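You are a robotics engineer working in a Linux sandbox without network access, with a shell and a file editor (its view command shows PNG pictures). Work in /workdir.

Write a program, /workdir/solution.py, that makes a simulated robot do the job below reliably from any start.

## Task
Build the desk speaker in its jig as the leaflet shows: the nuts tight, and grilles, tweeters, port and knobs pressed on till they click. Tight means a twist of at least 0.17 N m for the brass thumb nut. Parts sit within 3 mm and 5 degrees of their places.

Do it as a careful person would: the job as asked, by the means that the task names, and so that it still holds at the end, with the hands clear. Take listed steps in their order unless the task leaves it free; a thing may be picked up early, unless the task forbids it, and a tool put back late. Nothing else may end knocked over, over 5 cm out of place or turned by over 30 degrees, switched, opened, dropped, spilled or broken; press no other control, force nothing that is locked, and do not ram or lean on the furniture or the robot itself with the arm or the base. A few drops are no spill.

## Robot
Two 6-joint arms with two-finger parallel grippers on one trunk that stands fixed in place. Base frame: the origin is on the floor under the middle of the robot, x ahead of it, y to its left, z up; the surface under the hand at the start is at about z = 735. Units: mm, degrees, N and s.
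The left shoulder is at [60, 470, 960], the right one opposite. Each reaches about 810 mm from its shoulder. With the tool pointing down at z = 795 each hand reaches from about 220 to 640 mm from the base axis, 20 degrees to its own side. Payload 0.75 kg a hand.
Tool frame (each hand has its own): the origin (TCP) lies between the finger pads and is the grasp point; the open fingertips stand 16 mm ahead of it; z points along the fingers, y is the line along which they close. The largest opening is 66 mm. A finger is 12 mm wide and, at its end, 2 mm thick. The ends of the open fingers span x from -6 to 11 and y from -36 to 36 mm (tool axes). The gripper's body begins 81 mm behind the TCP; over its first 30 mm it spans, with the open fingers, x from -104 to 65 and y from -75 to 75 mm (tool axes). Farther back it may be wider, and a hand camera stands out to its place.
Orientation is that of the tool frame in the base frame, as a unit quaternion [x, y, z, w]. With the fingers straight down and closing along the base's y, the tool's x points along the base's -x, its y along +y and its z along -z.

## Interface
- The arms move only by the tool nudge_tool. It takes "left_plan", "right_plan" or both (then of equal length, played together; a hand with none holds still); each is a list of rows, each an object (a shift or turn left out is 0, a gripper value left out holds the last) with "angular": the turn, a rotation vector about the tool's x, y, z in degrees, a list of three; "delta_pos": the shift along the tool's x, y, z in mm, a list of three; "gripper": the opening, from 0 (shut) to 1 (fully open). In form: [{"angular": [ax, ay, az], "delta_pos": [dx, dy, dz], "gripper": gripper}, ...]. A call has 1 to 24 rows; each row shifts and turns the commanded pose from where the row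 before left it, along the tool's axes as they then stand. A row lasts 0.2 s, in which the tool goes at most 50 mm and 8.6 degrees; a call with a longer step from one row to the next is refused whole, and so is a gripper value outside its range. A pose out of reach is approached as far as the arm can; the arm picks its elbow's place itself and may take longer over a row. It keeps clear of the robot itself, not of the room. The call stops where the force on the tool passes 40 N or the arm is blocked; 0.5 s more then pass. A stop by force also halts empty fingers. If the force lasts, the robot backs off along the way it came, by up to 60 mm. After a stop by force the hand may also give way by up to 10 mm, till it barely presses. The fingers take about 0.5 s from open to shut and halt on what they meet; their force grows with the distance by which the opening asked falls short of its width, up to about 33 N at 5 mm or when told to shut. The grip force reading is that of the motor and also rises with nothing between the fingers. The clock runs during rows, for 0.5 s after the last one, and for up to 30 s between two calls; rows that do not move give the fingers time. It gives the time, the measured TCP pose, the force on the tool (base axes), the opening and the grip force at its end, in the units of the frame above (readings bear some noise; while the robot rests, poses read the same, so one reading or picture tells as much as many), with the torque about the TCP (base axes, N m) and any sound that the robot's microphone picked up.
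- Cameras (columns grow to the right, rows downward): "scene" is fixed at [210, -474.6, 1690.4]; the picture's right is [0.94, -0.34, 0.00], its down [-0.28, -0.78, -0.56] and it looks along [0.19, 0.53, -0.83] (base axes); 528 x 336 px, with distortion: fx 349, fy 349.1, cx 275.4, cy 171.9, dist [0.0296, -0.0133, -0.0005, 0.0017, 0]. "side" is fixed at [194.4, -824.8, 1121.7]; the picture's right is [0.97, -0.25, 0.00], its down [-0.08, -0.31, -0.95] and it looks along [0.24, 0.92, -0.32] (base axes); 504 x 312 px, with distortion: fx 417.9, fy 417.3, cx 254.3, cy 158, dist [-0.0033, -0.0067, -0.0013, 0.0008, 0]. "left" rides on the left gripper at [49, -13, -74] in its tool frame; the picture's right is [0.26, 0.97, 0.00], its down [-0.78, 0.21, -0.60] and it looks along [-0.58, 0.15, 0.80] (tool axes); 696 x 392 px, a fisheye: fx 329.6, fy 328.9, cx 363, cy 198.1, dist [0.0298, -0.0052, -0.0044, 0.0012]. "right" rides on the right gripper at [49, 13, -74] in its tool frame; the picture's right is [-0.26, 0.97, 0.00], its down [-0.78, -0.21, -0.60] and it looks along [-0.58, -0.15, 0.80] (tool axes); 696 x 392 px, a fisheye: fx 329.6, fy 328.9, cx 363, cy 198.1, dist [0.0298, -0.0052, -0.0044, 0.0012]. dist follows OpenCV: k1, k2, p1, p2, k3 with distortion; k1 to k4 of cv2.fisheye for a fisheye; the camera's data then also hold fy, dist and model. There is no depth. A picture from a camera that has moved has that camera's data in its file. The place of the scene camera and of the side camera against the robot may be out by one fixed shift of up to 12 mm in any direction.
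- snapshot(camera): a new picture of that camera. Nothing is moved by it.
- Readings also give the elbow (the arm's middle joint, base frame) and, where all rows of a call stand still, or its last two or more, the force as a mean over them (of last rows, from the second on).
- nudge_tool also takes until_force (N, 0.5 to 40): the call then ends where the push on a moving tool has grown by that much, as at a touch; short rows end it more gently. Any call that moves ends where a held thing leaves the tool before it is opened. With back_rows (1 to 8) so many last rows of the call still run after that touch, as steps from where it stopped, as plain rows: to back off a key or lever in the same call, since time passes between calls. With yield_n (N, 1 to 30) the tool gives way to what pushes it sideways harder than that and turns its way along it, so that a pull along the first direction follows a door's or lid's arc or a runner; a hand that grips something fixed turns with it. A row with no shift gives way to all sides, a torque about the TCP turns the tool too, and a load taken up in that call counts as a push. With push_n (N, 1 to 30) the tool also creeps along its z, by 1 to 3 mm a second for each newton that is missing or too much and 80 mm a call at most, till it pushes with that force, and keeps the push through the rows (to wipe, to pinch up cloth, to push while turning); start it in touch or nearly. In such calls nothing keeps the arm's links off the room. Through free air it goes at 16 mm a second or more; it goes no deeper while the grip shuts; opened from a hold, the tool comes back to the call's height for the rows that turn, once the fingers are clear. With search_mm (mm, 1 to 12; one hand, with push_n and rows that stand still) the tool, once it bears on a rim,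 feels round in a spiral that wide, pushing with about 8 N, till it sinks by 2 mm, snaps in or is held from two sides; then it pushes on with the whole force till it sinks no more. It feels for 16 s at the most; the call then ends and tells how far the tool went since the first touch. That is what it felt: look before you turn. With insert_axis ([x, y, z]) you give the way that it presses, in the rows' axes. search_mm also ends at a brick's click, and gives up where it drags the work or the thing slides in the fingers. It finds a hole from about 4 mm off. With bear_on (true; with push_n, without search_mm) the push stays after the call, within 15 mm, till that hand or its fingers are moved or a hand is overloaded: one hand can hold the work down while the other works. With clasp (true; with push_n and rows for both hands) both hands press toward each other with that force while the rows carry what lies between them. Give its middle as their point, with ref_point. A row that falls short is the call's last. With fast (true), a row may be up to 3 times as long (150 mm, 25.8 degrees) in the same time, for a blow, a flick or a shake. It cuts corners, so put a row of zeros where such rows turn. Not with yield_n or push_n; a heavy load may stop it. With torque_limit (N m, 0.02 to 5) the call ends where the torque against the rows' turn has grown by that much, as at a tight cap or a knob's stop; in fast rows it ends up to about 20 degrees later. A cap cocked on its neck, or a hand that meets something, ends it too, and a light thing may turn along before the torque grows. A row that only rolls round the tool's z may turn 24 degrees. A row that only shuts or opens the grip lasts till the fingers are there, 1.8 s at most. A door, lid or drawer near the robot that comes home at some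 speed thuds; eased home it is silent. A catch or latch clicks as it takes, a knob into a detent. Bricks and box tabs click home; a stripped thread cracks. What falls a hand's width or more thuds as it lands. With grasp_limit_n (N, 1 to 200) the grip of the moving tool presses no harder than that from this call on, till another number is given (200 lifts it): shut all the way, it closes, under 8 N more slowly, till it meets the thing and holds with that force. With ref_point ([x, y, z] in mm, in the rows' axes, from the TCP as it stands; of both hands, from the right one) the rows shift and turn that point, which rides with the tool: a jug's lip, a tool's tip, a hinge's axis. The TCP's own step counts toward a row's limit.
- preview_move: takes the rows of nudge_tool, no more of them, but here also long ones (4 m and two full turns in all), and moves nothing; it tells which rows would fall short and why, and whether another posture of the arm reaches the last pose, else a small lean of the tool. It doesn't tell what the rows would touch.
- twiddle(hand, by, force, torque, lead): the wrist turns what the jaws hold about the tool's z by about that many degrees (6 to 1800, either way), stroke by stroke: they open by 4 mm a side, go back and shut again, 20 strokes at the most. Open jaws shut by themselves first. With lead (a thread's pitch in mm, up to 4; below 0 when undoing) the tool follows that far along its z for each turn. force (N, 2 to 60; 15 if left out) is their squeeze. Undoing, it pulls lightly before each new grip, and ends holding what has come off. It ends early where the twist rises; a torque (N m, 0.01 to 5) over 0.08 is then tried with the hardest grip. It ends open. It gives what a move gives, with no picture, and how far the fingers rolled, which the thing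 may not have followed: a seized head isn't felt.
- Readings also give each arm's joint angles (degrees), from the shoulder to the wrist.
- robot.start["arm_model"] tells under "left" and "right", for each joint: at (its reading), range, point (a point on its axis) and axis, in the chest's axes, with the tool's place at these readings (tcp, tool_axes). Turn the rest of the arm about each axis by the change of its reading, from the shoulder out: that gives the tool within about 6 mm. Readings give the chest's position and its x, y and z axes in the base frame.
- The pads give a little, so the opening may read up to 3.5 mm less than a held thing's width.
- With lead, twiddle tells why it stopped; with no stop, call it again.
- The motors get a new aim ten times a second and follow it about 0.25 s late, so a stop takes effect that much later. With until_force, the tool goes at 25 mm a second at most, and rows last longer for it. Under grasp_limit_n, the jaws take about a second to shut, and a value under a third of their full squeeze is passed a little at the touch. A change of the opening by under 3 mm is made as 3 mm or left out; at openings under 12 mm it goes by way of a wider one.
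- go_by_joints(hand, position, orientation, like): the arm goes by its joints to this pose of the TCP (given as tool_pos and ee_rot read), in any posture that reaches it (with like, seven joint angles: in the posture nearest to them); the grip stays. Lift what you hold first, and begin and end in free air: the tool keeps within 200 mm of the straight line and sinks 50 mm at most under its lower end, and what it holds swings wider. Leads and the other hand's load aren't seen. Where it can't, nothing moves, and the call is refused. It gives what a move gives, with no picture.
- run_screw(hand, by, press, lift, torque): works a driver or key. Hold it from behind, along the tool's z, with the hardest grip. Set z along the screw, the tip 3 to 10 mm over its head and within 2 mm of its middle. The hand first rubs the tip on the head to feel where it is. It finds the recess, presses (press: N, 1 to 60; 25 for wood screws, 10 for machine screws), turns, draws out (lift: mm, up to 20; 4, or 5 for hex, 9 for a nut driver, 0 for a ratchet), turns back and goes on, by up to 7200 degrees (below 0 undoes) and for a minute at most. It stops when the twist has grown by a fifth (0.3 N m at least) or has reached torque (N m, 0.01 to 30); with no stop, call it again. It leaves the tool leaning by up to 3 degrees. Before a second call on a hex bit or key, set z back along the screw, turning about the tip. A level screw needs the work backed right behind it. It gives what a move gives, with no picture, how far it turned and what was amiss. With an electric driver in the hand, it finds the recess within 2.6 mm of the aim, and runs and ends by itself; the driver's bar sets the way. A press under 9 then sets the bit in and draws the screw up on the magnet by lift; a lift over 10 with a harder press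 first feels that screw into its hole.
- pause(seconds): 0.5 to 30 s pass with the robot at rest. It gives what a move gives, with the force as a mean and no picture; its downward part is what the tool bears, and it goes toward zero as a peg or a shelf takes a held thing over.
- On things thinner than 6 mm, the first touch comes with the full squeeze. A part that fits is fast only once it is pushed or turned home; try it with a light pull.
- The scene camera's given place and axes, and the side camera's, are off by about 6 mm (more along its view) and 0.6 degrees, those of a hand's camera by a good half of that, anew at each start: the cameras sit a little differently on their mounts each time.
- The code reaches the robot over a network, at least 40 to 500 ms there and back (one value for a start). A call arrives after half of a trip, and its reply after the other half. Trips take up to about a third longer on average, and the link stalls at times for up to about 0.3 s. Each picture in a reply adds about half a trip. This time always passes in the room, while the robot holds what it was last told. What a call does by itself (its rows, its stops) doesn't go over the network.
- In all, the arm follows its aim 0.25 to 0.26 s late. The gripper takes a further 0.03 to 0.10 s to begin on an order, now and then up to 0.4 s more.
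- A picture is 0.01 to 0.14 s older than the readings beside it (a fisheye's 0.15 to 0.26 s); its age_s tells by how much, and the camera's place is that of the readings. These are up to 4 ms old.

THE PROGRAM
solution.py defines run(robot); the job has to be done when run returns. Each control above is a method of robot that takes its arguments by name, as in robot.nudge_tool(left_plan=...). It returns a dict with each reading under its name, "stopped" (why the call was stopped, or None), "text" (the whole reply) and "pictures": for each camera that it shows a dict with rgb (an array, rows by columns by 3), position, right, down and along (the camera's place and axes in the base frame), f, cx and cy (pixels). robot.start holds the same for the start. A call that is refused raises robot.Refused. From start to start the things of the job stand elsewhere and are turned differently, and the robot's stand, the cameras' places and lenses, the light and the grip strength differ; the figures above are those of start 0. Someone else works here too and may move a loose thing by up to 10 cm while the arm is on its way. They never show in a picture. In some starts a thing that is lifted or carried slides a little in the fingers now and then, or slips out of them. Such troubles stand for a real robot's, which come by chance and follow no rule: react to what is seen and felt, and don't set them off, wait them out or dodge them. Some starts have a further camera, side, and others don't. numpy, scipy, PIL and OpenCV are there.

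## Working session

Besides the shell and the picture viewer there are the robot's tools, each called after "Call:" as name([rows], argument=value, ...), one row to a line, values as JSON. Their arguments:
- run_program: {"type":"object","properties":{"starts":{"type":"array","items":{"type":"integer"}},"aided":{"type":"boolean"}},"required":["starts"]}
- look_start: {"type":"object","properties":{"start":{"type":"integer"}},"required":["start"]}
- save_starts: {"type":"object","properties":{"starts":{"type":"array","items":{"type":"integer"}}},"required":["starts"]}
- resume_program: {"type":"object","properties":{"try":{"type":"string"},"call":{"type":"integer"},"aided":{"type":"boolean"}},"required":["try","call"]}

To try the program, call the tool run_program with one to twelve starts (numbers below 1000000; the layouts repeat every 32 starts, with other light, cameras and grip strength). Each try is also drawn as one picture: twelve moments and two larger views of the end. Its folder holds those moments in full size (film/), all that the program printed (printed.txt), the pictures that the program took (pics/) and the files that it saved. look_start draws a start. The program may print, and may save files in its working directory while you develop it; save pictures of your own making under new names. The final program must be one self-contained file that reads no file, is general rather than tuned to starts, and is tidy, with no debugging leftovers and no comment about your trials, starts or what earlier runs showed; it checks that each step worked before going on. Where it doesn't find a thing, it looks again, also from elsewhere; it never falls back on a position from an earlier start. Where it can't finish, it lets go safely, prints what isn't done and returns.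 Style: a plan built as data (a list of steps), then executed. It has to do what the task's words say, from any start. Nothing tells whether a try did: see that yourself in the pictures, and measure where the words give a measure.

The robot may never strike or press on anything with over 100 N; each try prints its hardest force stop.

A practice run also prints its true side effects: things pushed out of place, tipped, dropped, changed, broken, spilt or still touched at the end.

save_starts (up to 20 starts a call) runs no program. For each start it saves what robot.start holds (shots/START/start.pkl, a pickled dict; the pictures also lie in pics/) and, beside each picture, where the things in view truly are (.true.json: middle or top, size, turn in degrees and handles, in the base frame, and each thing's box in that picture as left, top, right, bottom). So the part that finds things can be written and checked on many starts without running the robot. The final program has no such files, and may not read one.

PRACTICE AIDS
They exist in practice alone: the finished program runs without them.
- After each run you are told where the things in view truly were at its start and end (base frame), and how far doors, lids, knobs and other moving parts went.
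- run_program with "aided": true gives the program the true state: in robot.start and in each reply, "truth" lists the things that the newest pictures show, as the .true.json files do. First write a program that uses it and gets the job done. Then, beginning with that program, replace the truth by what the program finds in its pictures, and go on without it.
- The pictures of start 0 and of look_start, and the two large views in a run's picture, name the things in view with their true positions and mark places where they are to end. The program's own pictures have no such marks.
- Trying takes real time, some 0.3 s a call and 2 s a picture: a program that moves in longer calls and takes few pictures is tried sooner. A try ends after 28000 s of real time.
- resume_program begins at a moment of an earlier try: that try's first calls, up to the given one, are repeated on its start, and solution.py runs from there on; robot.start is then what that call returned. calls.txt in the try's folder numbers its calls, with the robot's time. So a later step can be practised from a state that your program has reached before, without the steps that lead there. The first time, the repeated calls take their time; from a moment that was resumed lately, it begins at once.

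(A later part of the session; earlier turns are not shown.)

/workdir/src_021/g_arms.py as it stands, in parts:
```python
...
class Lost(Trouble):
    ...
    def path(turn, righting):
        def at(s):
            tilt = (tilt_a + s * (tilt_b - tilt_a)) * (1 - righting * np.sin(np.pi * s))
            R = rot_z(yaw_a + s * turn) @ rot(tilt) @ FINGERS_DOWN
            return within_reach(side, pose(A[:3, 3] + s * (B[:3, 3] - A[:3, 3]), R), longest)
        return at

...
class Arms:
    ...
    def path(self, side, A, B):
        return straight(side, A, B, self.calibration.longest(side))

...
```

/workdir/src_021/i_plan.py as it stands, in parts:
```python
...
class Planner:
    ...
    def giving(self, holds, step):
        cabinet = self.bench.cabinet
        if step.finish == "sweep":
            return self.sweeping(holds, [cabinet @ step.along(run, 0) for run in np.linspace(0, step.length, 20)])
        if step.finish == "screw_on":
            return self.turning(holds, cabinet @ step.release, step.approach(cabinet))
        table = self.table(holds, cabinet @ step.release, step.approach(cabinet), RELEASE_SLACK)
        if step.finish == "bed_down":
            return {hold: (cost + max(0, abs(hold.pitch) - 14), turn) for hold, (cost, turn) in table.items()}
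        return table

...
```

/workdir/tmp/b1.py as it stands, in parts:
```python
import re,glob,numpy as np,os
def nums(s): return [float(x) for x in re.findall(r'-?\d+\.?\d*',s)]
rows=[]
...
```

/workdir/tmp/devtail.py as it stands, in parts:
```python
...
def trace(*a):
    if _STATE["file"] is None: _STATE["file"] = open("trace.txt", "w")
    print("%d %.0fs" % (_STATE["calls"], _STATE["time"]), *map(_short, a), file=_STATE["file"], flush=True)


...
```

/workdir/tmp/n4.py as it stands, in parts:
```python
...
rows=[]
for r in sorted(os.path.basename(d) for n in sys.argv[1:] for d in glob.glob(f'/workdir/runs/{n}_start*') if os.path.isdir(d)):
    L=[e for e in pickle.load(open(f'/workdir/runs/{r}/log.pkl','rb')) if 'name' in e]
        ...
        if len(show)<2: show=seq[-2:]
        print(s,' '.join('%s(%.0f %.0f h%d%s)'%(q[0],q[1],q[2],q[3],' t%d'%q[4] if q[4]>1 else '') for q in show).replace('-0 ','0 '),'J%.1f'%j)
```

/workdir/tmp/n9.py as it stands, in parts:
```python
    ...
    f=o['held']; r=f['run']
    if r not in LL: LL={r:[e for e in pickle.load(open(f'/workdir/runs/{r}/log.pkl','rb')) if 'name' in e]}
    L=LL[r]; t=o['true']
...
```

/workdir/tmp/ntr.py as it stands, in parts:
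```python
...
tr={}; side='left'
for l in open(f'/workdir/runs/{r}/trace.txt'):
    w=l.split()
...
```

Call:
run_program(starts=[66,70,72,74,75,76,78,79,81,82,85,88], aided=true)

```text
start 66: the program ran to its end; ended at 742 s after 351 calls; force stops 0; side effects: none; picture: runs/021_start66/film.png
truly, at the start (base frame, mm): battery pack middle [338.0, 158.0, 744.0], turned 105.0 degrees; control amplifier middle [370.0, 28.0, 775.0], turned -17.0 degrees; ply divider middle [598.0, 335.0, 770.0], turned -90.0 degrees; damping pad middle [621.0, 547.0, 749.0], turned -29.0 degrees; ply divider middle [642.0, 335.0, 770.0], turned -90.0 degrees; damping pad middle [615.0, 444.0, 749.0], turned -81.0 degrees; front baffle middle [460.0, 408.0, 759.0], turned -90.0 degrees; full range driver middle [334.0, -217.0, 751.0], turned 80.0 degrees; full range driver middle [584.0, -315.0, 751.0], turned 88.0 degrees; brass thumb nut middle [646.0, 79.0, 741.0], turned 171.0 degrees; brass thumb nut middle [418.0, 156.0, 741.0], turned 8.0 degrees; brass thumb nut middle [469.0, -174.0, 741.0], turned 83.0 degrees; brass thumb nut middle [396.0, -267.0, 741.0], turned 4.0 degrees; driver grille middle [609.0, -122.0, 742.0], turned 170.0 degrees; driver grille middle [366.0, -338.0, 742.0], turned -122.0 degrees; small tweeter middle [470.0, -102.0, 747.0], turned -143.0 degrees
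truly, at the end (base frame, mm): battery pack middle [338.0, 158.0, 744.0], turned 105.0 degrees; control amplifier middle [369.0, 26.0, 775.0], turned -17.0 degrees; ply divider middle [598.0, 332.0, 770.0], turned -91.0 degrees; damping pad middle [531.0, 165.0, 758.0], turned -90.0 degrees; ply divider middle [639.0, 335.0, 770.0], turned -90.0 degrees; damping pad middle [615.0, 444.0, 749.0], turned -81.0 degrees; front baffle middle [530.0, 80.0, 809.0], turned -90.0 degrees; full range driver middle [334.0, -217.0, 751.0], turned 80.0 degrees; full range driver middle [584.0, -315.0, 751.0], turned 88.0 degrees; brass thumb nut middle [580.0, 199.0, 826.0], turned -36.0 degrees; brass thumb nut middle [480.0, 200.0, 825.0], turned 10.0 degrees; brass thumb nut middle [479.0, -40.0, 826.0], turned -31.0 degrees; brass thumb nut middle [579.0, -41.0, 826.0], turned 167.0 degrees; driver grille middle [609.0, -122.0, 742.0], turned 170.0 degrees; driver grille middle [366.0, -338.0, 742.0], turned -122.0 degrees; small tweeter middle [470.0, -102.0, 747.0], turned -143.0 degrees
the pad could not be brought to its place
robot 742 s, real 1372 s, 351 calls

start 70: the program ran to its end; ended at 953 s after 441 calls; force stops 0; side effects: none; picture: runs/021_start70/film.png
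truly, at the start (base frame, mm): battery pack middle [336.0, 148.0, 744.0], turned 89.0 degrees; control amplifier middle [394.0, 58.0, 775.0], turned 143.0 degrees; ply divider middle [598.0, 285.0, 770.0], turned -90.0 degrees; damping pad middle [590.0, 486.0, 749.0], turned -34.0 degrees; ply divider middle [642.0, 285.0, 770.0], turned -90.0 degrees; damping pad middle [631.0, 392.0, 749.0], turned -87.0 degrees; front baffle middle [460.0, 358.0, 759.0], turned -90.0 degrees; full range driver middle [324.0, -67.0, 751.0], turned 68.0 degrees; full range driver middle [406.0, -430.0, 751.0], turned 124.0 degrees; brass thumb nut middle [401.0, -250.0, 741.0], turned -57.0 degrees; brass thumb nut middle [397.0, 170.0, 741.0], turned -166.0 degrees; brass thumb nut middle [354.0, -287.0, 741.0], turned -81.0 degrees; brass thumb nut middle [587.0, -218.0, 741.0], turned 28.0 degrees; driver grille middle [509.0, -177.0, 742.0], turned 114.0 degrees; driver grille middle [608.0, -472.0, 742.0], turned -117.0 degrees; small tweeter middle [643.0, -65.0, 747.0], turned 64.0 degrees
truly, at the end (base frame, mm): battery pack middle [336.0, 148.0, 744.0], turned 89.0 degrees; control amplifier middle [392.0, 59.0, 775.0], turned 144.0 degrees; ply divider middle [598.0, 285.0, 770.0], turned -90.0 degrees; damping pad middle [527.0, -54.0, 758.0], turned 88.0 degrees; ply divider middle [642.0, 283.0, 770.0], turned -90.0 degrees; damping pad middle [530.0, 115.0, 758.0], turned -91.0 degrees; front baffle middle [529.0, 29.0, 809.0], turned -90.0 degrees; full range driver middle [324.0, -67.0, 751.0], turned 68.0 degrees; full range driver middle [406.0, -430.0, 751.0], turned 124.0 degrees; brass thumb nut middle [479.0, -90.0, 825.0], turned -7.0 degrees;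 brass thumb nut middle [479.0, 150.0, 825.0], turned -126.0 degrees; brass thumb nut middle [579.0, -91.0, 826.0], turned 56.0 degrees; brass thumb nut middle [579.0, 149.0, 826.0], turned -53.0 degrees; driver grille middle [509.0, -177.0, 742.0], turned 114.0 degrees; driver grille middle [608.0, -472.0, 742.0], turned -117.0 degrees; small tweeter middle [643.0, -159.0, 747.0], turned 63.0 degrees
robot 952 s, real 1671 s, 441 calls

start 72: the program ran to its end; ended at 1001 s after 444 calls; force stops 0; side effects: none; picture: runs/021_start72/film.png
truly, at the start (base frame, mm): battery pack middle [294.0, 311.0, 744.0], turned -69.0 degrees; control amplifier middle [299.0, 56.0, 775.0], turned -80.0 degrees; ply divider middle [548.0, 285.0, 770.0], turned -90.0 degrees; damping pad middle [580.0, 479.0, 749.0], turned -86.0 degrees; ply divider middle [592.0, 285.0, 770.0], turned -90.0 degrees; damping pad middle [588.0, 402.0, 749.0], turned -89.0 degrees; front baffle middle [410.0, 358.0, 759.0], turned -90.0 degrees; full range driver middle [376.0, -166.0, 751.0], turned -18.0 degrees; full range driver middle [456.0, -466.0, 751.0], turned 104.0 degrees; brass thumb nut middle [296.0, 198.0, 741.0], turned 104.0 degrees; brass thumb nut middle [361.0, 91.0, 741.0], turned -112.0 degrees; brass thumb nut middle [437.0, -371.0, 741.0], turned 17.0 degrees; brass thumb nut middle [602.0, -79.0, 741.0], turned -61.0 degrees; driver grille middle [462.0, -266.0, 742.0], turned 90.0 degrees; driver grille middle [596.0, -348.0, 742.0], turned -151.0 degrees; small tweeter middle [328.0, -447.0, 747.0], turned -134.0 degrees
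truly, at the end (base frame, mm): battery pack middle [294.0, 311.0, 744.0], turned -69.0 degrees; control amplifier middle [298.0, 60.0, 775.0], turned -77.0 degrees; ply divider middle [548.0, 285.0, 770.0], turned -90.0 degrees; damping pad middle [482.0, -51.0, 758.0], turned 90.0 degrees; ply divider middle [592.0, 285.0, 770.0], turned -90.0 degrees; damping pad middle [480.0, 117.0, 758.0], turned -90.0 degrees; front baffle middle [480.0, 31.0, 809.0], turned -90.0 degrees; full range driver middle [376.0, -166.0, 751.0], turned -18.0 degrees; full range driver middle [456.0, -466.0, 751.0], turned 104.0 degrees; brass thumb nut middle [530.0, 151.0, 825.0], turned 144.0 degrees; brass thumb nut middle [430.0, 150.0, 825.0], turned -126.0 degrees; brass thumb nut middle [431.0, -90.0, 825.0], turned 85.0 degrees; brass thumb nut middle [531.0, -89.0, 826.0], turned -7.0 degrees; driver grille middle [462.0, -266.0, 742.0], turned 90.0 degrees; driver grille middle [596.0, -348.0, 742.0], turned -151.0 degrees; small tweeter middle [328.0, -447.0, 747.0], turned -134.0 degrees
, line 1197, in follow
    if not self.play(motion if opening is None else motion.grip(opening, wait=False)):
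           ~~~~~~~~~^^^^^^^^^^^^^^^^^^^^^^^^^^^^^^^^^^^^^^^^^^^^^^^^^^^^^^^^^^^^^^^^^
  File "solution.py", line 1170, in play
    self.call("nudge_tool", **options, **{
    ~~~~~~~~~^^^^^^^^^^^^^^^^^^^^^^^^^^^^^
        motion.side + "_plan": motion.rows[first:first + MOST_ROWS] for motion in motions})
        ^^^^^^^^^^^^^^^^^^^^^^^^^^^^^^^^^^^^^^^^^^^^^^^^^^^^^^^^^^^^^^^^^^^^^^^^^^^^^^^^^^^
  File "solution.py", line 1145, in call
    self.reply = getattr(self.robot, control)(**arguments)
                 ~~~~~~~~~~~~~~~~~~~~~~~~~~~~^^^^^^^^^^^^^
  File "solution.py", line 2813, in call
    if _STATE["time"] > _STATE.get("limit", 2750): raise RuntimeError("time limit")
                                                   ^^^^^^^^^^^^^^^^^^^^^^^^^^^^^^^^
RuntimeError: time limit

robot 1001 s, real 1732 s, 445 calls

start 74: the program ran to its end; ended at 957 s after 493 calls; force stops 0; side effects: none; picture: runs/021_start74/film.png
truly, at the start (base frame, mm): battery pack middle [282.0, 215.0, 744.0], turned 180.0 degrees; control amplifier middle [363.0, 77.0, 775.0], turned -64.0 degrees; ply divider middle [548.0, 335.0, 770.0], turned -90.0 degrees; damping pad middle [565.0, 537.0, 749.0], turned 67.0 degrees; ply divider middle [592.0, 335.0, 770.0], turned -90.0 degrees; damping pad middle [571.0, 442.0, 749.0], turned -84.0 degrees; front baffle middle [410.0, 408.0, 759.0], turned -90.0 degrees; full range driver middle [435.0, -113.0, 751.0], turned 100.0 degrees; full range driver middle [453.0, -255.0, 751.0], turned -89.0 degrees; brass thumb nut middle [389.0, -246.0, 741.0], turned -3.0 degrees; brass thumb nut middle [288.0, -84.0, 741.0], turned -23.0 degrees; brass thumb nut middle [318.0, -151.0, 741.0], turned -160.0 degrees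; brass thumb nut middle [281.0, -368.0, 741.0], turned 171.0 degrees; driver grille middle [545.0, -383.0, 742.0], turned -8.0 degrees; driver grille middle [432.0, -342.0, 742.0], turned -179.0 degrees; small tweeter middle [569.0, -242.0, 747.0], turned -80.0 degrees
truly, at the end (base frame, mm): battery pack middle [282.0, 215.0, 744.0], turned 180.0 degrees; control amplifier middle [362.0, 76.0, 775.0], turned -64.0 degrees; ply divider middle [548.0, 335.0, 770.0], turned -90.0 degrees; damping pad middle [482.0, -4.0, 758.0], turned -90.0 degrees; ply divider middle [592.0, 335.0, 770.0], turned -90.0 degrees; damping pad middle [483.0, 165.0, 758.0], turned -90.0 degrees; front baffle middle [480.0, 80.0, 809.0], turned -90.0 degrees; full range driver middle [435.0, -113.0, 751.0], turned 100.0 degrees; full range driver middle [453.0, -255.0, 751.0], turned -89.0 degrees; brass thumb nut middle [429.0, -40.0, 825.0], turned 53.0 degrees; brass thumb nut middle [431.0, 200.0, 826.0], turned -82.0 degrees; brass thumb nut middle [531.0, 199.0, 825.0], turned -50.0 degrees; brass thumb nut middle [529.0, -41.0, 826.0], turned -37.0 degrees; driver grille middle [545.0, -383.0, 742.0], turned -8.0 degrees; driver grille middle [432.0, -342.0, 742.0], turned -179.0 degrees; small tweeter middle [569.0, -242.0, 747.0], turned -80.0 degrees
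robot 957 s, real 1715 s, 493 calls

start 75: the program ran to its end; ended at 766 s after 389 calls; force stops 0; side effects: none; picture: runs/021_start75/film.png
truly, at the start (base frame, mm): battery pack middle [318.0, 103.0, 744.0], turned 1.0 degrees; control amplifier middle [288.0, 13.0, 775.0], turned -175.0 degrees; ply divider middle [548.0, 335.0, 770.0], turned -90.0 degrees; damping pad middle [549.0, 531.0, 749.0], turned -177.0 degrees; ply divider middle [592.0, 335.0, 770.0], turned -90.0 degrees; damping pad middle [567.0, 442.0, 749.0], turned -96.0 degrees; front baffle middle [410.0, 408.0, 759.0], turned -90.0 degrees; full range driver middle [362.0, -205.0, 751.0], turned -64.0 degrees; full range driver middle [316.0, -114.0, 751.0], turned 24.0 degrees; brass thumb nut middle [352.0, -280.0, 741.0], turned -119.0 degrees; brass thumb nut middle [362.0, -47.0, 741.0], turned -139.0 degrees; brass thumb nut middle [391.0, -118.0, 741.0], turned -77.0 degrees; brass thumb nut middle [463.0, -307.0, 741.0], turned -134.0 degrees; driver grille middle [596.0, -364.0, 742.0], turned 27.0 degrees; driver grille middle [535.0, -265.0, 742.0], turned -176.0 degrees; small tweeter middle [595.0, 23.0, 747.0], turned 1.0 degrees
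truly, at the end (base frame, mm): battery pack middle [318.0, 103.0, 744.0], turned 1.0 degrees; control amplifier middle [290.0, 10.0, 775.0], turned -175.0 degrees; ply divider middle [548.0, 334.0, 770.0], turned -90.0 degrees; damping pad middle [485.0, -4.0, 758.0], turned 92.0 degrees; ply divider middle [592.0, 335.0, 770.0], turned -90.0 degrees; damping pad middle [482.0, 165.0, 758.0], turned -89.0 degrees; front baffle middle [481.0, 81.0, 809.0], turned -90.0 degrees; full range driver middle [362.0, -205.0, 751.0], turned -64.0 degrees; full range driver middle [316.0, -114.0, 751.0], turned 24.0 degrees; brass thumb nut middle [531.0, -39.0, 826.0], turned -66.0 degrees; brass thumb nut middle [430.0, 201.0, 826.0], turned 98.0 degrees; brass thumb nut middle [530.0, 201.0, 825.0], turned 54.0 degrees; brass thumb nut middle [431.0, -39.0, 825.0], turned -81.0 degrees; driver grille middle [596.0, -364.0, 742.0], turned 27.0 degrees; driver grille middle [535.0, -265.0, 742.0], turned -176.0 degrees; small tweeter middle [590.0, 238.0, 747.0], turned 15.0 degrees
robot 766 s, real 1483 s, 389 calls

start 76: the program ran to its end; ended at 872 s after 410 calls; force stops 0; side effects: none; picture: runs/021_start76/film.png
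truly, at the start (base frame, mm): battery pack middle [397.0, -185.0, 744.0], turned 24.0 degrees; control amplifier middle [299.0, 304.0, 775.0], turned 85.0 degrees; ply divider middle [548.0, 285.0, 770.0], turned -90.0 degrees; damping pad middle [581.0, 474.0, 749.0], turned 78.0 degrees; ply divider middle [592.0, 285.0, 770.0], turned -90.0 degrees; damping pad middle [580.0, 389.0, 749.0], turned -83.0 degrees; front baffle middle [410.0, 358.0, 759.0], turned -90.0 degrees; full range driver middle [547.0, -164.0, 751.0], turned 16.0 degrees; full range driver middle [449.0, -449.0, 751.0], turned 73.0 degrees; brass thumb nut middle [583.0, 114.0, 741.0], turned -122.0 degrees; brass thumb nut middle [290.0, -198.0, 741.0], turned -105.0 degrees; brass thumb nut middle [590.0, 56.0, 741.0], turned -76.0 degrees; brass thumb nut middle [544.0, -342.0, 741.0], turned -28.0 degrees; driver grille middle [316.0, -19.0, 742.0], turned -163.0 degrees; driver grille middle [526.0, -267.0, 742.0], turned 172.0 degrees; small tweeter middle [311.0, -308.0, 747.0], turned -104.0 degrees
truly, at the end (base frame, mm): battery pack middle [397.0, -185.0, 744.0], turned 24.0 degrees; control amplifier middle [343.0, 61.0, 775.0], turned 91.0 degrees; ply divider middle [548.0, 285.0, 770.0], turned -90.0 degrees; damping pad middle [475.0, -56.0, 758.0], turned -92.0 degrees; ply divider middle [592.0, 285.0, 770.0], turned -90.0 degrees; damping pad middle [479.0, 114.0, 758.0], turned -91.0 degrees; front baffle middle [479.0, 29.0, 809.0], turned -90.0 degrees; full range driver middle [547.0, -164.0, 751.0], turned 16.0 degrees; full range driver middle [449.0, -449.0, 751.0], turned 73.0 degrees; brass thumb nut middle [429.0, 149.0, 825.0], turned 54.0 degrees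; brass thumb nut middle [429.0, -91.0, 825.0], turned -97.0 degrees; brass thumb nut middle [529.0, -91.0, 826.0], turned -125.0 degrees; brass thumb nut middle [529.0, 149.0, 825.0], turned -37.0 degrees; driver grille middle [316.0, -19.0, 742.0], turned -163.0 degrees; driver grille middle [526.0, -267.0, 742.0], turned 172.0 degrees; small tweeter middle [311.0, -308.0, 747.0], turned -104.0 degrees
robot 872 s, real 1585 s, 410 calls

start 78: the program ran to its end; ended at 780 s after 368 calls; force stops 0; side effects: none; picture: runs/021_start78/film.png
truly, at the start (base frame, mm): battery pack middle [404.0, 293.0, 744.0], turned 171.0 degrees; control amplifier middle [360.0, 140.0, 775.0], turned 30.0 degrees; ply divider middle [548.0, 335.0, 770.0], turned -90.0 degrees; damping pad middle [573.0, 561.0, 749.0], turned 109.0 degrees; ply divider middle [592.0, 335.0, 770.0], turned -90.0 degrees; damping pad middle [547.0, 474.0, 749.0], turned -89.0 degrees; front baffle middle [410.0, 408.0, 759.0], turned -90.0 degrees; full range driver middle [380.0, -107.0, 751.0], turned 165.0 degrees; full range driver middle [298.0, -335.0, 751.0], turned -66.0 degrees; brass thumb nut middle [296.0, -85.0, 741.0], turned 126.0 degrees; brass thumb nut middle [363.0, -314.0, 741.0], turned 6.0 degrees; brass thumb nut middle [262.0, -146.0, 741.0], turned 64.0 degrees; brass thumb nut middle [296.0, 78.0, 741.0], turned -88.0 degrees; driver grille middle [529.0, -131.0, 742.0], turned -114.0 degrees; driver grille middle [562.0, -288.0, 742.0], turned -58.0 degrees; small tweeter middle [339.0, -260.0, 747.0], turned 162.0 degrees
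truly, at the end (base frame, mm): battery pack middle [404.0, 293.0, 744.0], turned 171.0 degrees; control amplifier middle [364.0, 143.0, 775.0], turned 14.0 degrees; ply divider middle [548.0, 335.0, 770.0], turned -90.0 degrees; damping pad middle [478.0, 163.0, 758.0], turned 91.0 degrees; ply divider middle [592.0, 335.0, 770.0], turned -90.0 degrees; damping pad middle [479.0, -6.0, 758.0], turned 90.0 degrees; front baffle middle [478.0, 79.0, 809.0], turned -90.0 degrees; full range driver middle [380.0, -107.0, 751.0], turned 165.0 degrees; full range driver middle [298.0, -335.0, 751.0], turned -66.0 degrees; brass thumb nut middle [529.0, 199.0, 825.0], turned -172.0 degrees; brass thumb nut middle [529.0, -41.0, 826.0], turned 80.0 degrees; brass thumb nut middle [429.0, -41.0, 825.0], turned 98.0 degrees; brass thumb nut middle [429.0, 199.0, 825.0], turned -37.0 degrees; driver grille middle [529.0, -131.0, 742.0], turned -114.0 degrees; driver grille middle [562.0, -288.0, 742.0], turned -58.0 degrees; small tweeter middle [339.0, -260.0, 747.0], turned 162.0 degrees
robot 780 s, real 1405 s, 368 calls

start 79: the program ran to its end; ended at 892 s after 381 calls; force stops 0; side effects: none; picture: runs/021_start79/film.png
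truly, at the start (base frame, mm): battery pack middle [591.0, 143.0, 744.0], turned 95.0 degrees; control amplifier middle [359.0, 175.0, 775.0], turned -23.0 degrees; ply divider middle [548.0, 335.0, 770.0], turned -90.0 degrees; damping pad middle [578.0, 543.0, 749.0], turned -92.0 degrees; ply divider middle [592.0, 335.0, 770.0], turned -90.0 degrees; damping pad middle [565.0, 438.0, 749.0], turned -88.0 degrees; front baffle middle [410.0, 408.0, 759.0], turned -90.0 degrees; full range driver middle [299.0, -199.0, 751.0], turned 114.0 degrees; full range driver middle [461.0, -228.0, 751.0], turned -55.0 degrees; brass thumb nut middle [323.0, 28.0, 741.0], turned -56.0 degrees; brass thumb nut middle [285.0, 97.0, 741.0], turned 37.0 degrees; brass thumb nut middle [373.0, -24.0, 741.0], turned 136.0 degrees; brass thumb nut middle [311.0, -391.0, 741.0], turned -127.0 degrees; driver grille middle [561.0, -255.0, 742.0], turned 1.0 degrees; driver grille middle [509.0, -380.0, 742.0], turned -158.0 degrees; small tweeter middle [290.0, -335.0, 747.0], turned 29.0 degrees
truly, at the end (base frame, mm): battery pack middle [592.0, 223.0, 744.0], turned 90.0 degrees; control amplifier middle [315.0, 226.0, 775.0], turned -31.0 degrees; ply divider middle [548.0, 335.0, 770.0], turned -90.0 degrees; damping pad middle [482.0, -6.0, 758.0], turned 91.0 degrees; ply divider middle [592.0, 335.0, 770.0], turned -90.0 degrees; damping pad middle [480.0, 162.0, 758.0], turned -90.0 degrees; front baffle middle [480.0, 78.0, 809.0], turned -90.0 degrees; full range driver middle [299.0, -199.0, 751.0], turned 114.0 degrees; full range driver middle [461.0, -228.0, 751.0], turned -55.0 degrees; brass thumb nut middle [429.0, 199.0, 826.0], turned -126.0 degrees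; brass thumb nut middle [529.0, 199.0, 826.0], turned 9.0 degrees; brass thumb nut middle [429.0, -41.0, 825.0], turned -111.0 degrees; brass thumb nut middle [529.0, -41.0, 826.0], turned -125.0 degrees; driver grille middle [561.0, -255.0, 742.0], turned 1.0 degrees; driver grille middle [509.0, -380.0, 742.0], turned -158.0 degrees; small tweeter middle [290.0, -335.0, 747.0], turned 29.0 degrees
robot 892 s, real 1517 s, 381 calls

start 81: the program ran to its end; ended at 829 s after 448 calls; force stops 0; side effects: none; picture: runs/021_start81/film.png
truly, at the start (base frame, mm): battery pack middle [400.0, -66.0, 744.0], turned -128.0 degrees; control amplifier middle [410.0, 107.0, 775.0], turned -109.0 degrees; ply divider middle [598.0, 285.0, 770.0], turned -90.0 degrees; damping pad middle [590.0, 490.0, 749.0], turned -97.0 degrees; ply divider middle [642.0, 285.0, 770.0], turned -90.0 degrees; damping pad middle [615.0, 393.0, 749.0], turned -98.0 degrees; front baffle middle [460.0, 358.0, 759.0], turned -90.0 degrees; full range driver middle [465.0, -294.0, 751.0], turned -9.0 degrees; full range driver middle [405.0, -454.0, 751.0], turned 156.0 degrees; brass thumb nut middle [636.0, -310.0, 741.0], turned -134.0 degrees; brass thumb nut middle [584.0, -437.0, 741.0], turned 47.0 degrees; brass thumb nut middle [542.0, -375.0, 741.0], turned 153.0 degrees; driver grille middle [624.0, -226.0, 742.0], turned 30.0 degrees; driver grille middle [364.0, -283.0, 742.0], turned 95.0 degrees; small tweeter middle [658.0, -83.0, 747.0], turned 12.0 degrees; small tweeter middle [544.0, -227.0, 747.0], turned 37.0 degrees
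truly, at the end (base frame, mm): battery pack middle [400.0, -66.0, 744.0], turned -128.0 degrees; control amplifier middle [411.0, 106.0, 775.0], turned -109.0 degrees; ply divider middle [598.0, 285.0, 770.0], turned -90.0 degrees; damping pad middle [535.0, -55.0, 758.0], turned 92.0 degrees; ply divider middle [642.0, 285.0, 770.0], turned -90.0 degrees; damping pad middle [532.0, 115.0, 758.0], turned -90.0 degrees; front baffle middle [530.0, 29.0, 809.0], turned -90.0 degrees; full range driver middle [465.0, -294.0, 751.0], turned -9.0 degrees; full range driver middle [405.0, -454.0, 751.0], turned 156.0 degrees; brass thumb nut middle [480.0, 149.0, 825.0], turned 144.0 degrees; brass thumb nut middle [580.0, -91.0, 826.0], turned 55.0 degrees; brass thumb nut middle [480.0, -91.0, 826.0], turned -6.0 degrees; brass thumb nut middle [580.0, 149.0, 826.0], turned -156.0 degrees; driver grille middle [624.0, -226.0, 742.0], turned 30.0 degrees; driver grille middle [364.0, -283.0, 742.0], turned 95.0 degrees; small tweeter middle [660.0, -162.0, 747.0], turned 15.0 degrees
robot 829 s, real 1563 s, 448 calls

start 82: the program ran to its end; ended at 940 s after 503 calls; force stops 0; side effects: none; picture: runs/021_start82/film.png
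truly, at the start (base frame, mm): battery pack middle [299.0, 113.0, 744.0], turned 156.0 degrees; control amplifier middle [360.0, -70.0, 775.0], turned 92.0 degrees; ply divider middle [548.0, 235.0, 770.0], turned -90.0 degrees; damping pad middle [549.0, 451.0, 749.0], turned -117.0 degrees; ply divider middle [592.0, 235.0, 770.0], turned -90.0 degrees; damping pad middle [536.0, 362.0, 749.0], turned -85.0 degrees; front baffle middle [410.0, 308.0, 759.0], turned -90.0 degrees; full range driver middle [301.0, -267.0, 751.0], turned 174.0 degrees; full range driver middle [523.0, -368.0, 751.0], turned 120.0 degrees; brass thumb nut middle [374.0, -243.0, 741.0], turned -89.0 degrees; brass thumb nut middle [395.0, -342.0, 741.0], turned -175.0 degrees; brass thumb nut middle [377.0, -174.0, 741.0], turned -68.0 degrees; brass thumb nut middle [274.0, -60.0, 741.0], turned 149.0 degrees; driver grille middle [552.0, -225.0, 742.0], turned -120.0 degrees; driver grille middle [448.0, -252.0, 742.0], turned 97.0 degrees; small tweeter middle [285.0, 0.0, 747.0], turned 139.0 degrees
truly, at the end (base frame, mm): battery pack middle [299.0, 113.0, 744.0], turned 156.0 degrees; control amplifier middle [360.0, -70.0, 775.0], turned 92.0 degrees; ply divider middle [548.0, 235.0, 770.0], turned -90.0 degrees; damping pad middle [486.0, 64.0, 758.0], turned -94.0 degrees; ply divider middle [592.0, 235.0, 770.0], turned -90.0 degrees; damping pad middle [477.0, -105.0, 758.0], turned 88.0 degrees; front baffle middle [478.0, -21.0, 809.0], turned -90.0 degrees; full range driver middle [301.0, -267.0, 751.0], turned 174.0 degrees; full range driver middle [523.0, -368.0, 751.0], turned 120.0 degrees; brass thumb nut middle [429.0, -141.0, 825.0], turned -52.0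 degrees; brass thumb nut middle [529.0, -141.0, 825.0], turned -127.0 degrees; brass thumb nut middle [529.0, 99.0, 826.0], turned -37.0 degrees; brass thumb nut middle [429.0, 99.0, 826.0], turned 56.0 degrees; driver grille middle [552.0, -225.0, 742.0], turned -120.0 degrees; driver grille middle [448.0, -252.0, 742.0], turned 97.0 degrees; small tweeter middle [285.0, 0.0, 747.0], turned 139.0 degrees
robot 940 s, real 1658 s, 503 calls

start 85: the program ran to its end; ended at 951 s after 461 calls; force stops 0; side effects: none; picture: runs/021_start85/film.png
truly, at the start (base frame, mm): battery pack middle [292.0, 120.0, 744.0], turned -111.0 degrees; control amplifier middle [357.0, 29.0, 775.0], turned -101.0 degrees; ply divider middle [548.0, 185.0, 770.0], turned -90.0 degrees; damping pad middle [549.0, 398.0, 749.0], turned -92.0 degrees; ply divider middle [592.0, 185.0, 770.0], turned -90.0 degrees; damping pad middle [549.0, 319.0, 749.0], turned -107.0 degrees; front baffle middle [410.0, 258.0, 759.0], turned -90.0 degrees; full range driver middle [323.0, -436.0, 751.0], turned -110.0 degrees; full range driver middle [421.0, -389.0, 751.0], turned 6.0 degrees; brass thumb nut middle [308.0, -140.0, 741.0], turned 155.0 degrees; brass thumb nut middle [599.0, -56.0, 741.0], turned 18.0 degrees; brass thumb nut middle [369.0, -123.0, 741.0], turned 33.0 degrees; brass thumb nut middle [601.0, -250.0, 741.0], turned 158.0 degrees; driver grille middle [388.0, -534.0, 742.0], turned 81.0 degrees; driver grille middle [408.0, -271.0, 742.0], turned 126.0 degrees; small tweeter middle [611.0, -573.0, 747.0], turned -76.0 degrees
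truly, at the end (base frame, mm): battery pack middle [292.0, 120.0, 744.0], turned -111.0 degrees; control amplifier middle [358.0, 30.0, 775.0], turned -101.0 degrees; ply divider middle [548.0, 185.0, 770.0], turned -90.0 degrees; damping pad middle [477.0, 16.0, 758.0], turned -88.0 degrees; ply divider middle [592.0, 185.0, 770.0], turned -90.0 degrees; damping pad middle [479.0, -152.0, 758.0], turned 89.0 degrees; front baffle middle [479.0, -70.0, 809.0], turned -90.0 degrees; full range driver middle [323.0, -436.0, 751.0], turned -110.0 degrees; full range driver middle [421.0, -389.0, 751.0], turned 6.0 degrees; brass thumb nut middle [529.0, 50.0, 826.0], turned 69.0 degrees; brass thumb nut middle [555.0, 342.0, 747.0], turned 70.0 degrees; brass thumb nut middle [431.0, -191.0, 825.0], turned 83.0 degrees; brass thumb nut middle [531.0, -190.0, 826.0], turned -22.0 degrees; driver grille middle [388.0, -534.0, 742.0], turned 81.0 degrees; driver grille middle [408.0, -271.0, 742.0], turned 126.0 degrees; small tweeter middle [611.0, -573.0, 747.0], turned -76.0 degrees
robot 951 s, real 1688 s, 461 calls

start 88: the program ran to its end; ended at 714 s after 338 calls; force stops 0; side effects: none; picture: runs/021_start88/film.png
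truly, at the start (base frame, mm): battery pack middle [327.0, 392.0, 744.0], turned -70.0 degrees; control amplifier middle [401.0, 128.0, 775.0], turned 153.0 degrees; ply divider middle [598.0, 385.0, 770.0], turned -90.0 degrees; damping pad middle [592.0, 583.0, 749.0], turned -120.0 degrees; ply divider middle [642.0, 385.0, 770.0], turned -90.0 degrees; damping pad middle [601.0, 501.0, 749.0], turned -87.0 degrees; front baffle middle [460.0, 458.0, 759.0], turned -90.0 degrees; full range driver middle [387.0, -213.0, 751.0], turned -75.0 degrees; full range driver middle [548.0, -110.0, 751.0], turned 79.0 degrees; brass thumb nut middle [351.0, 298.0, 741.0], turned 73.0 degrees; brass thumb nut middle [367.0, -140.0, 741.0], turned 74.0 degrees; brass thumb nut middle [646.0, 74.0, 741.0], turned -82.0 degrees; brass thumb nut middle [479.0, -53.0, 741.0], turned -30.0 degrees; driver grille middle [632.0, -78.0, 742.0], turned 103.0 degrees; driver grille middle [484.0, -222.0, 742.0], turned -151.0 degrees; small tweeter middle [404.0, 10.0, 747.0], turned 42.0 degrees
truly, at the end (base frame, mm): battery pack middle [327.0, 392.0, 744.0], turned -70.0 degrees; control amplifier middle [403.0, 128.0, 775.0], turned 153.0 degrees; ply divider middle [598.0, 385.0, 770.0], turned -90.0 degrees; damping pad middle [530.0, 44.0, 758.0], turned -89.0 degrees; ply divider middle [642.0, 385.0, 770.0], turned -90.0 degrees; damping pad middle [531.0, 213.0, 758.0], turned -89.0 degrees; front baffle middle [530.0, 129.0, 809.0], turned -90.0 degrees; full range driver middle [424.0, -297.0, 751.0], turned -73.0 degrees; full range driver middle [548.0, -110.0, 751.0], turned 79.0 degrees; brass thumb nut middle [480.0, 249.0, 825.0], turned 158.0 degrees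; brass thumb nut middle [579.0, 9.0, 826.0], turned -52.0 degrees; brass thumb nut middle [580.0, 249.0, 826.0], turned -126.0 degrees; brass thumb nut middle [479.0, 9.0, 826.0], turned 159.0 degrees; driver grille middle [632.0, -78.0, 742.0], turned 103.0 degrees; driver grille middle [484.0, -222.0, 742.0], turned -151.0 degrees; small tweeter middle [404.0, 10.0, 747.0], turned 42.0 degrees
robot 714 s, real 1384 s, 338 calls
```

```bash
cd /workdir/tmp; cat > n5.py <<'EOF'
"""each try at a stud: true offsets at poise, sink, stroke; pull result; pad jumps"""
import pickle,numpy as np,sys,re,glob,os
from scipy.spatial.transform import Rotation
def nums(s): return np.array([float(x) for x in re.findall(r'-?\d+\.?\d*',s)])
ALL=[]
for r in sorted(os.path.basename(d) for n in sys.argv[1:] for d in glob.glob(f'/workdir/runs/{n}_start*') if os.path.isdir(d)):
    L=[e for e in pickle.load(open(f'/workdir/runs/{r}/log.pkl','rb')) if 'name' in e]
    tr={}
    for l in open(f'/workdir/runs/{r}/trace.txt'):
        w=l.split()
        if w and w[0].isdigit(): tr.setdefault(int(w[0]),[]).append(w[2:])
    legs=[(n,t) for n in sorted(tr) for t in tr[n] if t[0]=='LEG']
    def get(n,name): return [np.array(t['centre']+[t['yaw'],t['tilt']]) for t in L[n-1].get('reply',{}).get('truth',[]) if name in t['name']]
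    def pads(k):
        P=sorted([p for p in get(k,'pad') if p[2]>755],key=lambda p:p[1]); return np.array(P)[:,:2] if len(P) else np.zeros((1,2))
    def J(a,b):
        A,B=pads(a),pads(b); return np.linalg.norm(A-B,axis=1).max() if A.shape==B.shape else -1
    for (n,t),(m,_) in zip(legs,legs[1:]+[(len(L),0)]):
        if t[1]!='nut' or t[3]!='screw_on': continue
        side=t[4]; seat=nums(' '.join(t[7:]))[4:6]
        later=[p[:2] for k in range(n,len(L)) for p in get(k,'nut') if np.linalg.norm(p[:2]-seat)<8 and 820<=p[2]<=826 and p[4]==0][:40]
        S=np.mean(later,0) if later else seat
        def st(k,R=None):
            N=[p for p in get(k,'nut') if np.linalg.norm(p[:2]-seat)<14]
            if not N: return '(none)'
            y=R[:2,1]/np.linalg.norm(R[:2,1]); x=np.array([-y[1],y[0]]); x*=np.sign(x@R[:2,0]); o=N[0][:2]-S
            return ('(%.0f %.0f h%d%s)'%(o@x,o@y,N[0][2]-820,' t%d'%N[0][4] if N[0][4]>1 else '')).replace('-0 ','0 ')
        for k in range(n+1,m):
            if not any(q[0]=='sunk' for q in tr.get(k,[])): continue
            R=Rotation.from_quat(L[k-2]['reply'][side+'_ee_rot']).as_matrix()
            p=next((j for j in range(k,m) if any(q[0]=='pulled' for q in tr.get(j,[]))),None)
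            if p is None: continue
            pull=nums(' '.join([q for q in tr[p] if q[0]=='pulled'][0])); sunk=[q for q in tr[k] if q[0]=='sunk'][0]
            stroked=any(q[0]=='stroke' for q in tr.get(k+1,[])); stop=[str(j-k) for j in range(k-2,p+1) if L[j-1]['reply'].get('stopped')]
            ns=sum(q[0]=='settle' for j in range(k-7,k) for q in tr.get(j,[]))
            print('%s %d %s p%s s%d:'%(r[1:3]+r[9:],k,side[0],t[5],ns),st(k-2,R),st(k-1,R),'J%.1f'%J(k-2,k-1),'seen h%.1f'%nums(' '.join(sunk))[2],'TIP' if sunk[-1]=='True' else '',(st(k+1,R)+' J%.1f'%J(k-1,k+1)) if stroked else '-','up%.0f w%.0f'%(pull[2],pull[4]),st(p,R),'J%.1f'%J(k+1,p),'stop'+','.join(stop) if stop else '')
EOF
python n5.py 021
```

```text
2166 231 l p0 s1: (0 0 h12) (1 0 h6) J0.0 seen h7.8  (1 -1 h6) J0.0 up22 w0 (0 0 h6) J1.0 stop3
2166 267 l p16 s5: (0 -1 h10) (0 -1 h6) J0.0 seen h6.3  (0 -1 h6) J1.0 up25 w1 (0 0 h6) J1.0 stop3
2166 302 r p16 s5: (-3 1 h11) (-2 0 h6) J0.0 seen h8.0  (-2 -1 h6) J0.0 up24 w1 (0 0 h6) J1.0 stop3
2166 336 r p32 s3: (-1 2 h11) (-2 2 h8 t3) J0.0 seen h8.1  (-1 -1 h6) J2.0 up21 w1 (0 0 h6) J1.0 stop3
2170 239 l p0 s2: (-1 -10 h9) (0 -11 h6) J1.0 seen h8.1  (0 -11 h6) J1.0 up24 w1 (-2 -8 h6) J2.2 stop3
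2170 295 l p20 s3: (-6 -7 h16 t2) (-4 -7 h8 t3) J0.0 seen h6.6  (-2 -9 h9 t8) J0.0 up20 w23 (-3 -9 h29 t7) J0.0 
2170 309 l p20 s3: (-9 -8 h12 t4) (-8 -7 h6) J0.0 seen h4.5  (-8 -7 h6) J0.0 up29 w1 (-7 -5 h6) J1.4 stop3
2170 344 r p0 s5: (-1 0 h8) (0 0 h6) J1.4 seen h8.1  (0 0 h6) J0.0 up23 w8 (0 0 h6) J0.0 stop3
2170 380 r p32 s3: (-2 2 h9) (-3 1 h8 t3) J0.0 seen h8.0  (-1 0 h8) J2.0 up18 w23 (-2 0 h26) J0.0 
2170 391 r p32 s1: (0 3 h11 t2) (0 2 h8 t2) J0.0 seen h9.9  (7 0 h10 t9) J0.0 up20 w23 (7 1 h30 t8) J0.0 
2170 427 r p24 s5: (-1 2 h10) (-1 2 h8 t2) J0.0 seen h10.0  (-1 0 h7) J1.4 up25 w8 (0 0 h6) J0.0 stop3
2172 219 l p0 s1: (-1 -1 h10) (-3 -2 h8 t9) J0.0 seen h10.6  (1 -1 h6) J2.2 up22 w0 (0 1 h6) J2.2 stop3
2172 252 l p0 s3: (1 -1 h9 t9) (0 -1 h6) J0.0 seen h8.3  (0 -2 h6) J0.0 up23 w4 (0 0 h6) J1.0 stop3
2172 289 r p0 s5: (-1 -1 h10) (0 0 h6) J1.0 seen h6.9  (0 0 h6) J0.0 up21 w0 (0 1 h6) J1.0 stop3
2172 322 r p16 s2: (-3 3 h9) (-8 3 h4 t50) J0.0 seen h2.9  (1 -4 h8 t48) J0.0 up19 w23 (0 -4 h27 t48) J0.0 
2172 359 r p16 s5: (-1 4 h11) (-2 2 h8 t7) J0.0 seen h9.7  (0 0 h10 t5) J3.2 up18 w23 (0 0 h28 t5) J0.0 
2174 226 l p8 s4: (-1 -3 h11) (0 -2 h6) J1.0 seen h8.5 TIP - up21 w11 (-1 0 h6) J2.2 stop2
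2174 259 l p28 s3: (1 0 h13) (1 0 h6) J1.0 seen h6.6  (0 0 h6) J0.0 up22 w12 (0 2 h6) J1.0 stop3
2174 292 r p0 s2: (3 0 h9) (0 -1 h7 t2) J1.0 seen h9.6  (0 -1 h6) J1.0 up21 w8 (-1 2 h6) J2.8 stop3
2174 323 r p28 s1: (-4 -4 h9) (-4 -4 h8 t6) J0.0 seen h10.8  (4 -8 h10 t2) J0.0 up18 w23 (4 -8 h28 t2) J0.0 
2174 372 r p28 s5: (-3 -3 h10) (-4 -4 h8) J0.0 seen h10.0  (0 -5 h8) J0.0 up20 w23 (-2 -5 h29) J0.0 
2174 384 r p28 s2: (-6 -3 h10) (-8 -3 h8 t10) J0.0 seen h3.0  (-3 -7 h7 t18) J0.0 up24 w23 (-4 -7 h31 t18) J0.0 
2174 424 r p28 s5: (-7 -4 h10) (-8 -4 h8 t5) J0.0 seen h8.5  (-6 -7 h8 t8) J0.0 up23 w23 (-6 -7 h32 t11) J0.0 
2174 463 r p28 s5: (-7 -1 h8) (-7 -2 h8 t7) J0.0 seen h11.0  (-2 -4 h8 t4) J0.0 up18 w23 (-2 -4 h27 t5) J0.0 
2174 478 r p28 s5: (-1 0 h6) (-1 0 h6) J0.0 seen h8.3  (-1 0 h6) J1.0 up23 w10 (0 0 h6) J1.0 stop3
2175 218 l p8 s3: (-1 -1 h10) (0 -1 h6) J0.0 seen h8.8 TIP - up20 w9 (-1 1 h6) J1.4 stop2
2175 301 l p0 s4: (2 -1 h10) (1 -1 h6) J0.0 seen h7.7  (1 -1 h6) J0.0 up23 w4 (0 0 h6) J1.4 stop3
2175 337 r p0 s2: (0 -1 h9 t3) (0 -1 h6) J2.2 seen h7.4  (0 -1 h6) J0.0 up22 w4 (-1 2 h6) J2.2 stop3
2176 207 l p-10 s2: (0 0 h12) (0 0 h6) J1.0 seen h7.4  (0 0 h6) J0.0 up23 w0 (0 1 h6) J1.4 stop3
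2176 259 l p0 s5: (0 -1 h12) (-2 0 h6) J1.4 seen h6.8  (-1 -2 h6) J1.0 up24 w0 (-2 1 h6) J2.0 stop3
2176 295 r p0 s5: (-2 1 h11) (0 -1 h8) J1.4 seen h9.1  (0 -1 h6) J0.0 up21 w10 (0 0 h6) J1.4 stop3
2176 396 r p16 s5: (-1 2 h10) (0 0 h6) J2.2 seen h8.1  (0 0 h6) J0.0 up23 w12 (0 0 h6) J1.0 stop3
2178 250 l p0 s2: (0 -1 h10) (1 -1 h6) J0.0 seen h8.3  (1 -2 h6) J1.0 up22 w0 (0 0 h6) J2.2 stop3
2178 283 l p8 s3: (-1 1 h9) (0 0 h6) J0.0 seen h7.9  (0 -1 h6) J1.0 up23 w1 (0 0 h6) J1.0 stop3
2178 318 r p0 s3: (0 0 h12) (0 -1 h6) J2.2 seen h7.4  (1 -1 h6) J1.0 up20 w5 (0 0 h6) J1.4 stop3
2179 229 l p0 s1: (1 -1 h11) (0 -1 h6) J1.0 seen h7.7 TIP - up22 w0 (-1 0 h6) J2.2 stop2
2179 262 l p0 s5: (3 1 h11) (1 1 h6) J1.0 seen h8.2 TIP - up21 w6 (0 1 h6) J1.0 stop2
2179 295 r p8 s4: (1 0 h6) (1 0 h6) J0.0 seen h8.6  (1 0 h6) J1.0 up23 w4 (-1 1 h6) J2.0 stop3
2179 329 r p24 s4: (0 -4 h9) (-1 -4 h8) J0.0 seen h10.8 TIP - up20 w23 (0 -4 h28) J0.0 
2179 367 r p28 s4: (1 0 h9) (0 -1 h6) J0.0 seen h7.7  (0 0 h6) J1.0 up24 w0 (0 0 h6) J1.0 stop3
2181 205 l p0 s5: (-1 0 h10) (0 0 h6) J1.0 seen h8.4  (0 0 h6) J1.0 up23 w2 (0 2 h6) J2.2 stop3
2181 255 l p20 s2: (-2 -3 h10) (3 -2 h8) J1.0 seen h9.3 TIP - up20 w25 (2 -2 h28 t3) J0.0 
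2181 292 l p20 s5: (-3 2 h9 t3) (-5 1 h8 t8) J0.0 seen h10.3  (0 -1 h14 t9) J1.0 up20 w23 (0 0 h33 t9) J0.0 
2181 329 l p16 s5: (-5 2 h12) (-4 3 h8 t11) J0.0 seen h10.8 TIP - up19 w23 (-4 3 h28 t12) J0.0 
2181 369 l p16 s5: (-1 -1 h11 t5) (-1 -1 h6) J1.0 seen h7.7 TIP - up27 w11 (0 0 h6) J2.2 stop2
2181 399 r p0 s2: (2 0 h10) (0 -1 h6) J3.2 seen h8.1 TIP - up22 w4 (0 0 h6) J1.4 stop2
2181 433 r p32 s1: (-1 0 h6) (-1 0 h6) J1.0 seen h8.7  (0 -1 h6) J1.4 up22 w8 (0 0 h6) J1.0 stop3
2182 166 l p0 s2: (-1 0 h12) (1 0 h6) J1.0 seen h7.7 TIP - up20 w11 (0 1 h6) J1.0 stop2
2182 215 l p20 s5: (0 -3 h13) (0 -3 h8) J0.0 seen h7.3  (3 -3 h10) J0.0 up20 w24 (3 -4 h30) J0.0 
2182 248 l p16 s1: (-2 4 h10) (-3 4 h8 t4) J0.0 seen h8.3  (-2 3 h9 t7) J0.0 up20 w24 (-3 3 h29 t7) J0.0 
2182 260 l p16 s2: (-4 1 h11) (-6 1 h8 t13) J0.0 seen h9.8 TIP - up19 w24 (-5 1 h27 t13) J0.0 
2182 296 l p20 s5: (-2 0 h11) (-4 1 h8 t9) J0.0 seen h10.1 TIP - up19 w25 (-2 0 h30 t21) J5.4 
2182 328 l p16 s2: (-1 -1 h11) (-1 -1 h6) J3.2 seen h6.7  - up34 w23 (-4 -4 h37) J1.0 stop-1
2182 343 l p16 s5: (-3 2 h9) (-6 0 h8 t6) J0.0 seen h7.1  (-5 -1 h9 t11) J0.0 up19 w23 (-5 -1 h29 t11) J0.0 
2182 377 l p16 s2: (-5 1 h12) (-7 0 h8 t4) J0.0 seen h8.2  (-6 -3 h8 t7) J0.0 up18 w23 (-6 -2 h27 t8) J0.0 
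2182 392 l p16 s5: (-5 5 h10) (-6 4 h8 t6) J0.0 seen h10.3 TIP - up19 w23 (-5 4 h27 t7) J0.0 
2182 425 l p16 s2: (-2 2 h12) (-1 0 h6) J1.0 seen h7.2  (-1 0 h6) J0.0 up34 w0 (-1 0 h6) J0.0 stop1
2182 455 r p0 s1: (-1 -1 h11) (0 -1 h6) J3.0 seen h8.1  (1 -2 h6) J0.0 up20 w8 (0 0 h6) J2.2 stop3
2182 488 r p0 s3: (-2 -1 h12) (0 0 h6) J1.0 seen h7.6  (0 0 h6) J0.0 up22 w8 (0 0 h6) J0.0 stop3
2185 301 l p0 s3: (0 5 h9) (2 3 h8 t11) J0.0 seen h9.0 TIP - up19 w0 (none) J1.4 stop2
2185 332 l p24 s1: (0 -1 h11 t4) (0 -1 h6) J0.0 seen h7.4  (0 -1 h6) J0.0 up22 w0 (0 0 h6) J1.0 stop3
2185 367 r p0 s5: (-3 -2 h10) (-2 -2 h8 t5) J0.0 seen h6.2  (0 -1 h6) J4.1 up22 w1 (-1 0 h6) J1.4 stop3
2185 398 r p0 s1: (0 -2 h11) (0 -3 h8) J0.0 seen h9.7  (2 -1 h9 t2) J0.0 up19 w23 (2 -1 h28 t2) J0.0 
2185 413 r p0 s1: (2 -2 h10 t2) (2 -2 h8 t5) J0.0 seen h10.7 TIP - up20 w23 (2 -2 h28 t6) J0.0 
2185 448 r p0 s3: (0 0 h10) (0 -1 h6) J1.0 seen h7.7 TIP - up22 w3 (0 1 h6) J1.0 stop2
2188 169 l p0 s5: (-1 -1 h10) (-2 -1 h8 t10) J0.0 seen h8.5 TIP - up20 w23 (-2 -1 h28 t9) J0.0 
2188 205 l p0 s3: (0 0 h11) (0 0 h6) J1.4 seen h8.0  (0 -1 h6) J1.0 up20 w8 (0 0 h6) J1.4 stop3
2188 241 l p16 s5: (-1 -1 h11) (0 0 h6) J0.0 seen h7.7 TIP - up22 w4 (0 0 h6) J0.0 stop2
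2188 270 r p28 s2: (-1 -2 h10) (-1 -1 h6) J0.0 seen h8.3  (-1 -1 h6) J0.0 up23 w8 (0 0 h6) J1.4 stop3
```

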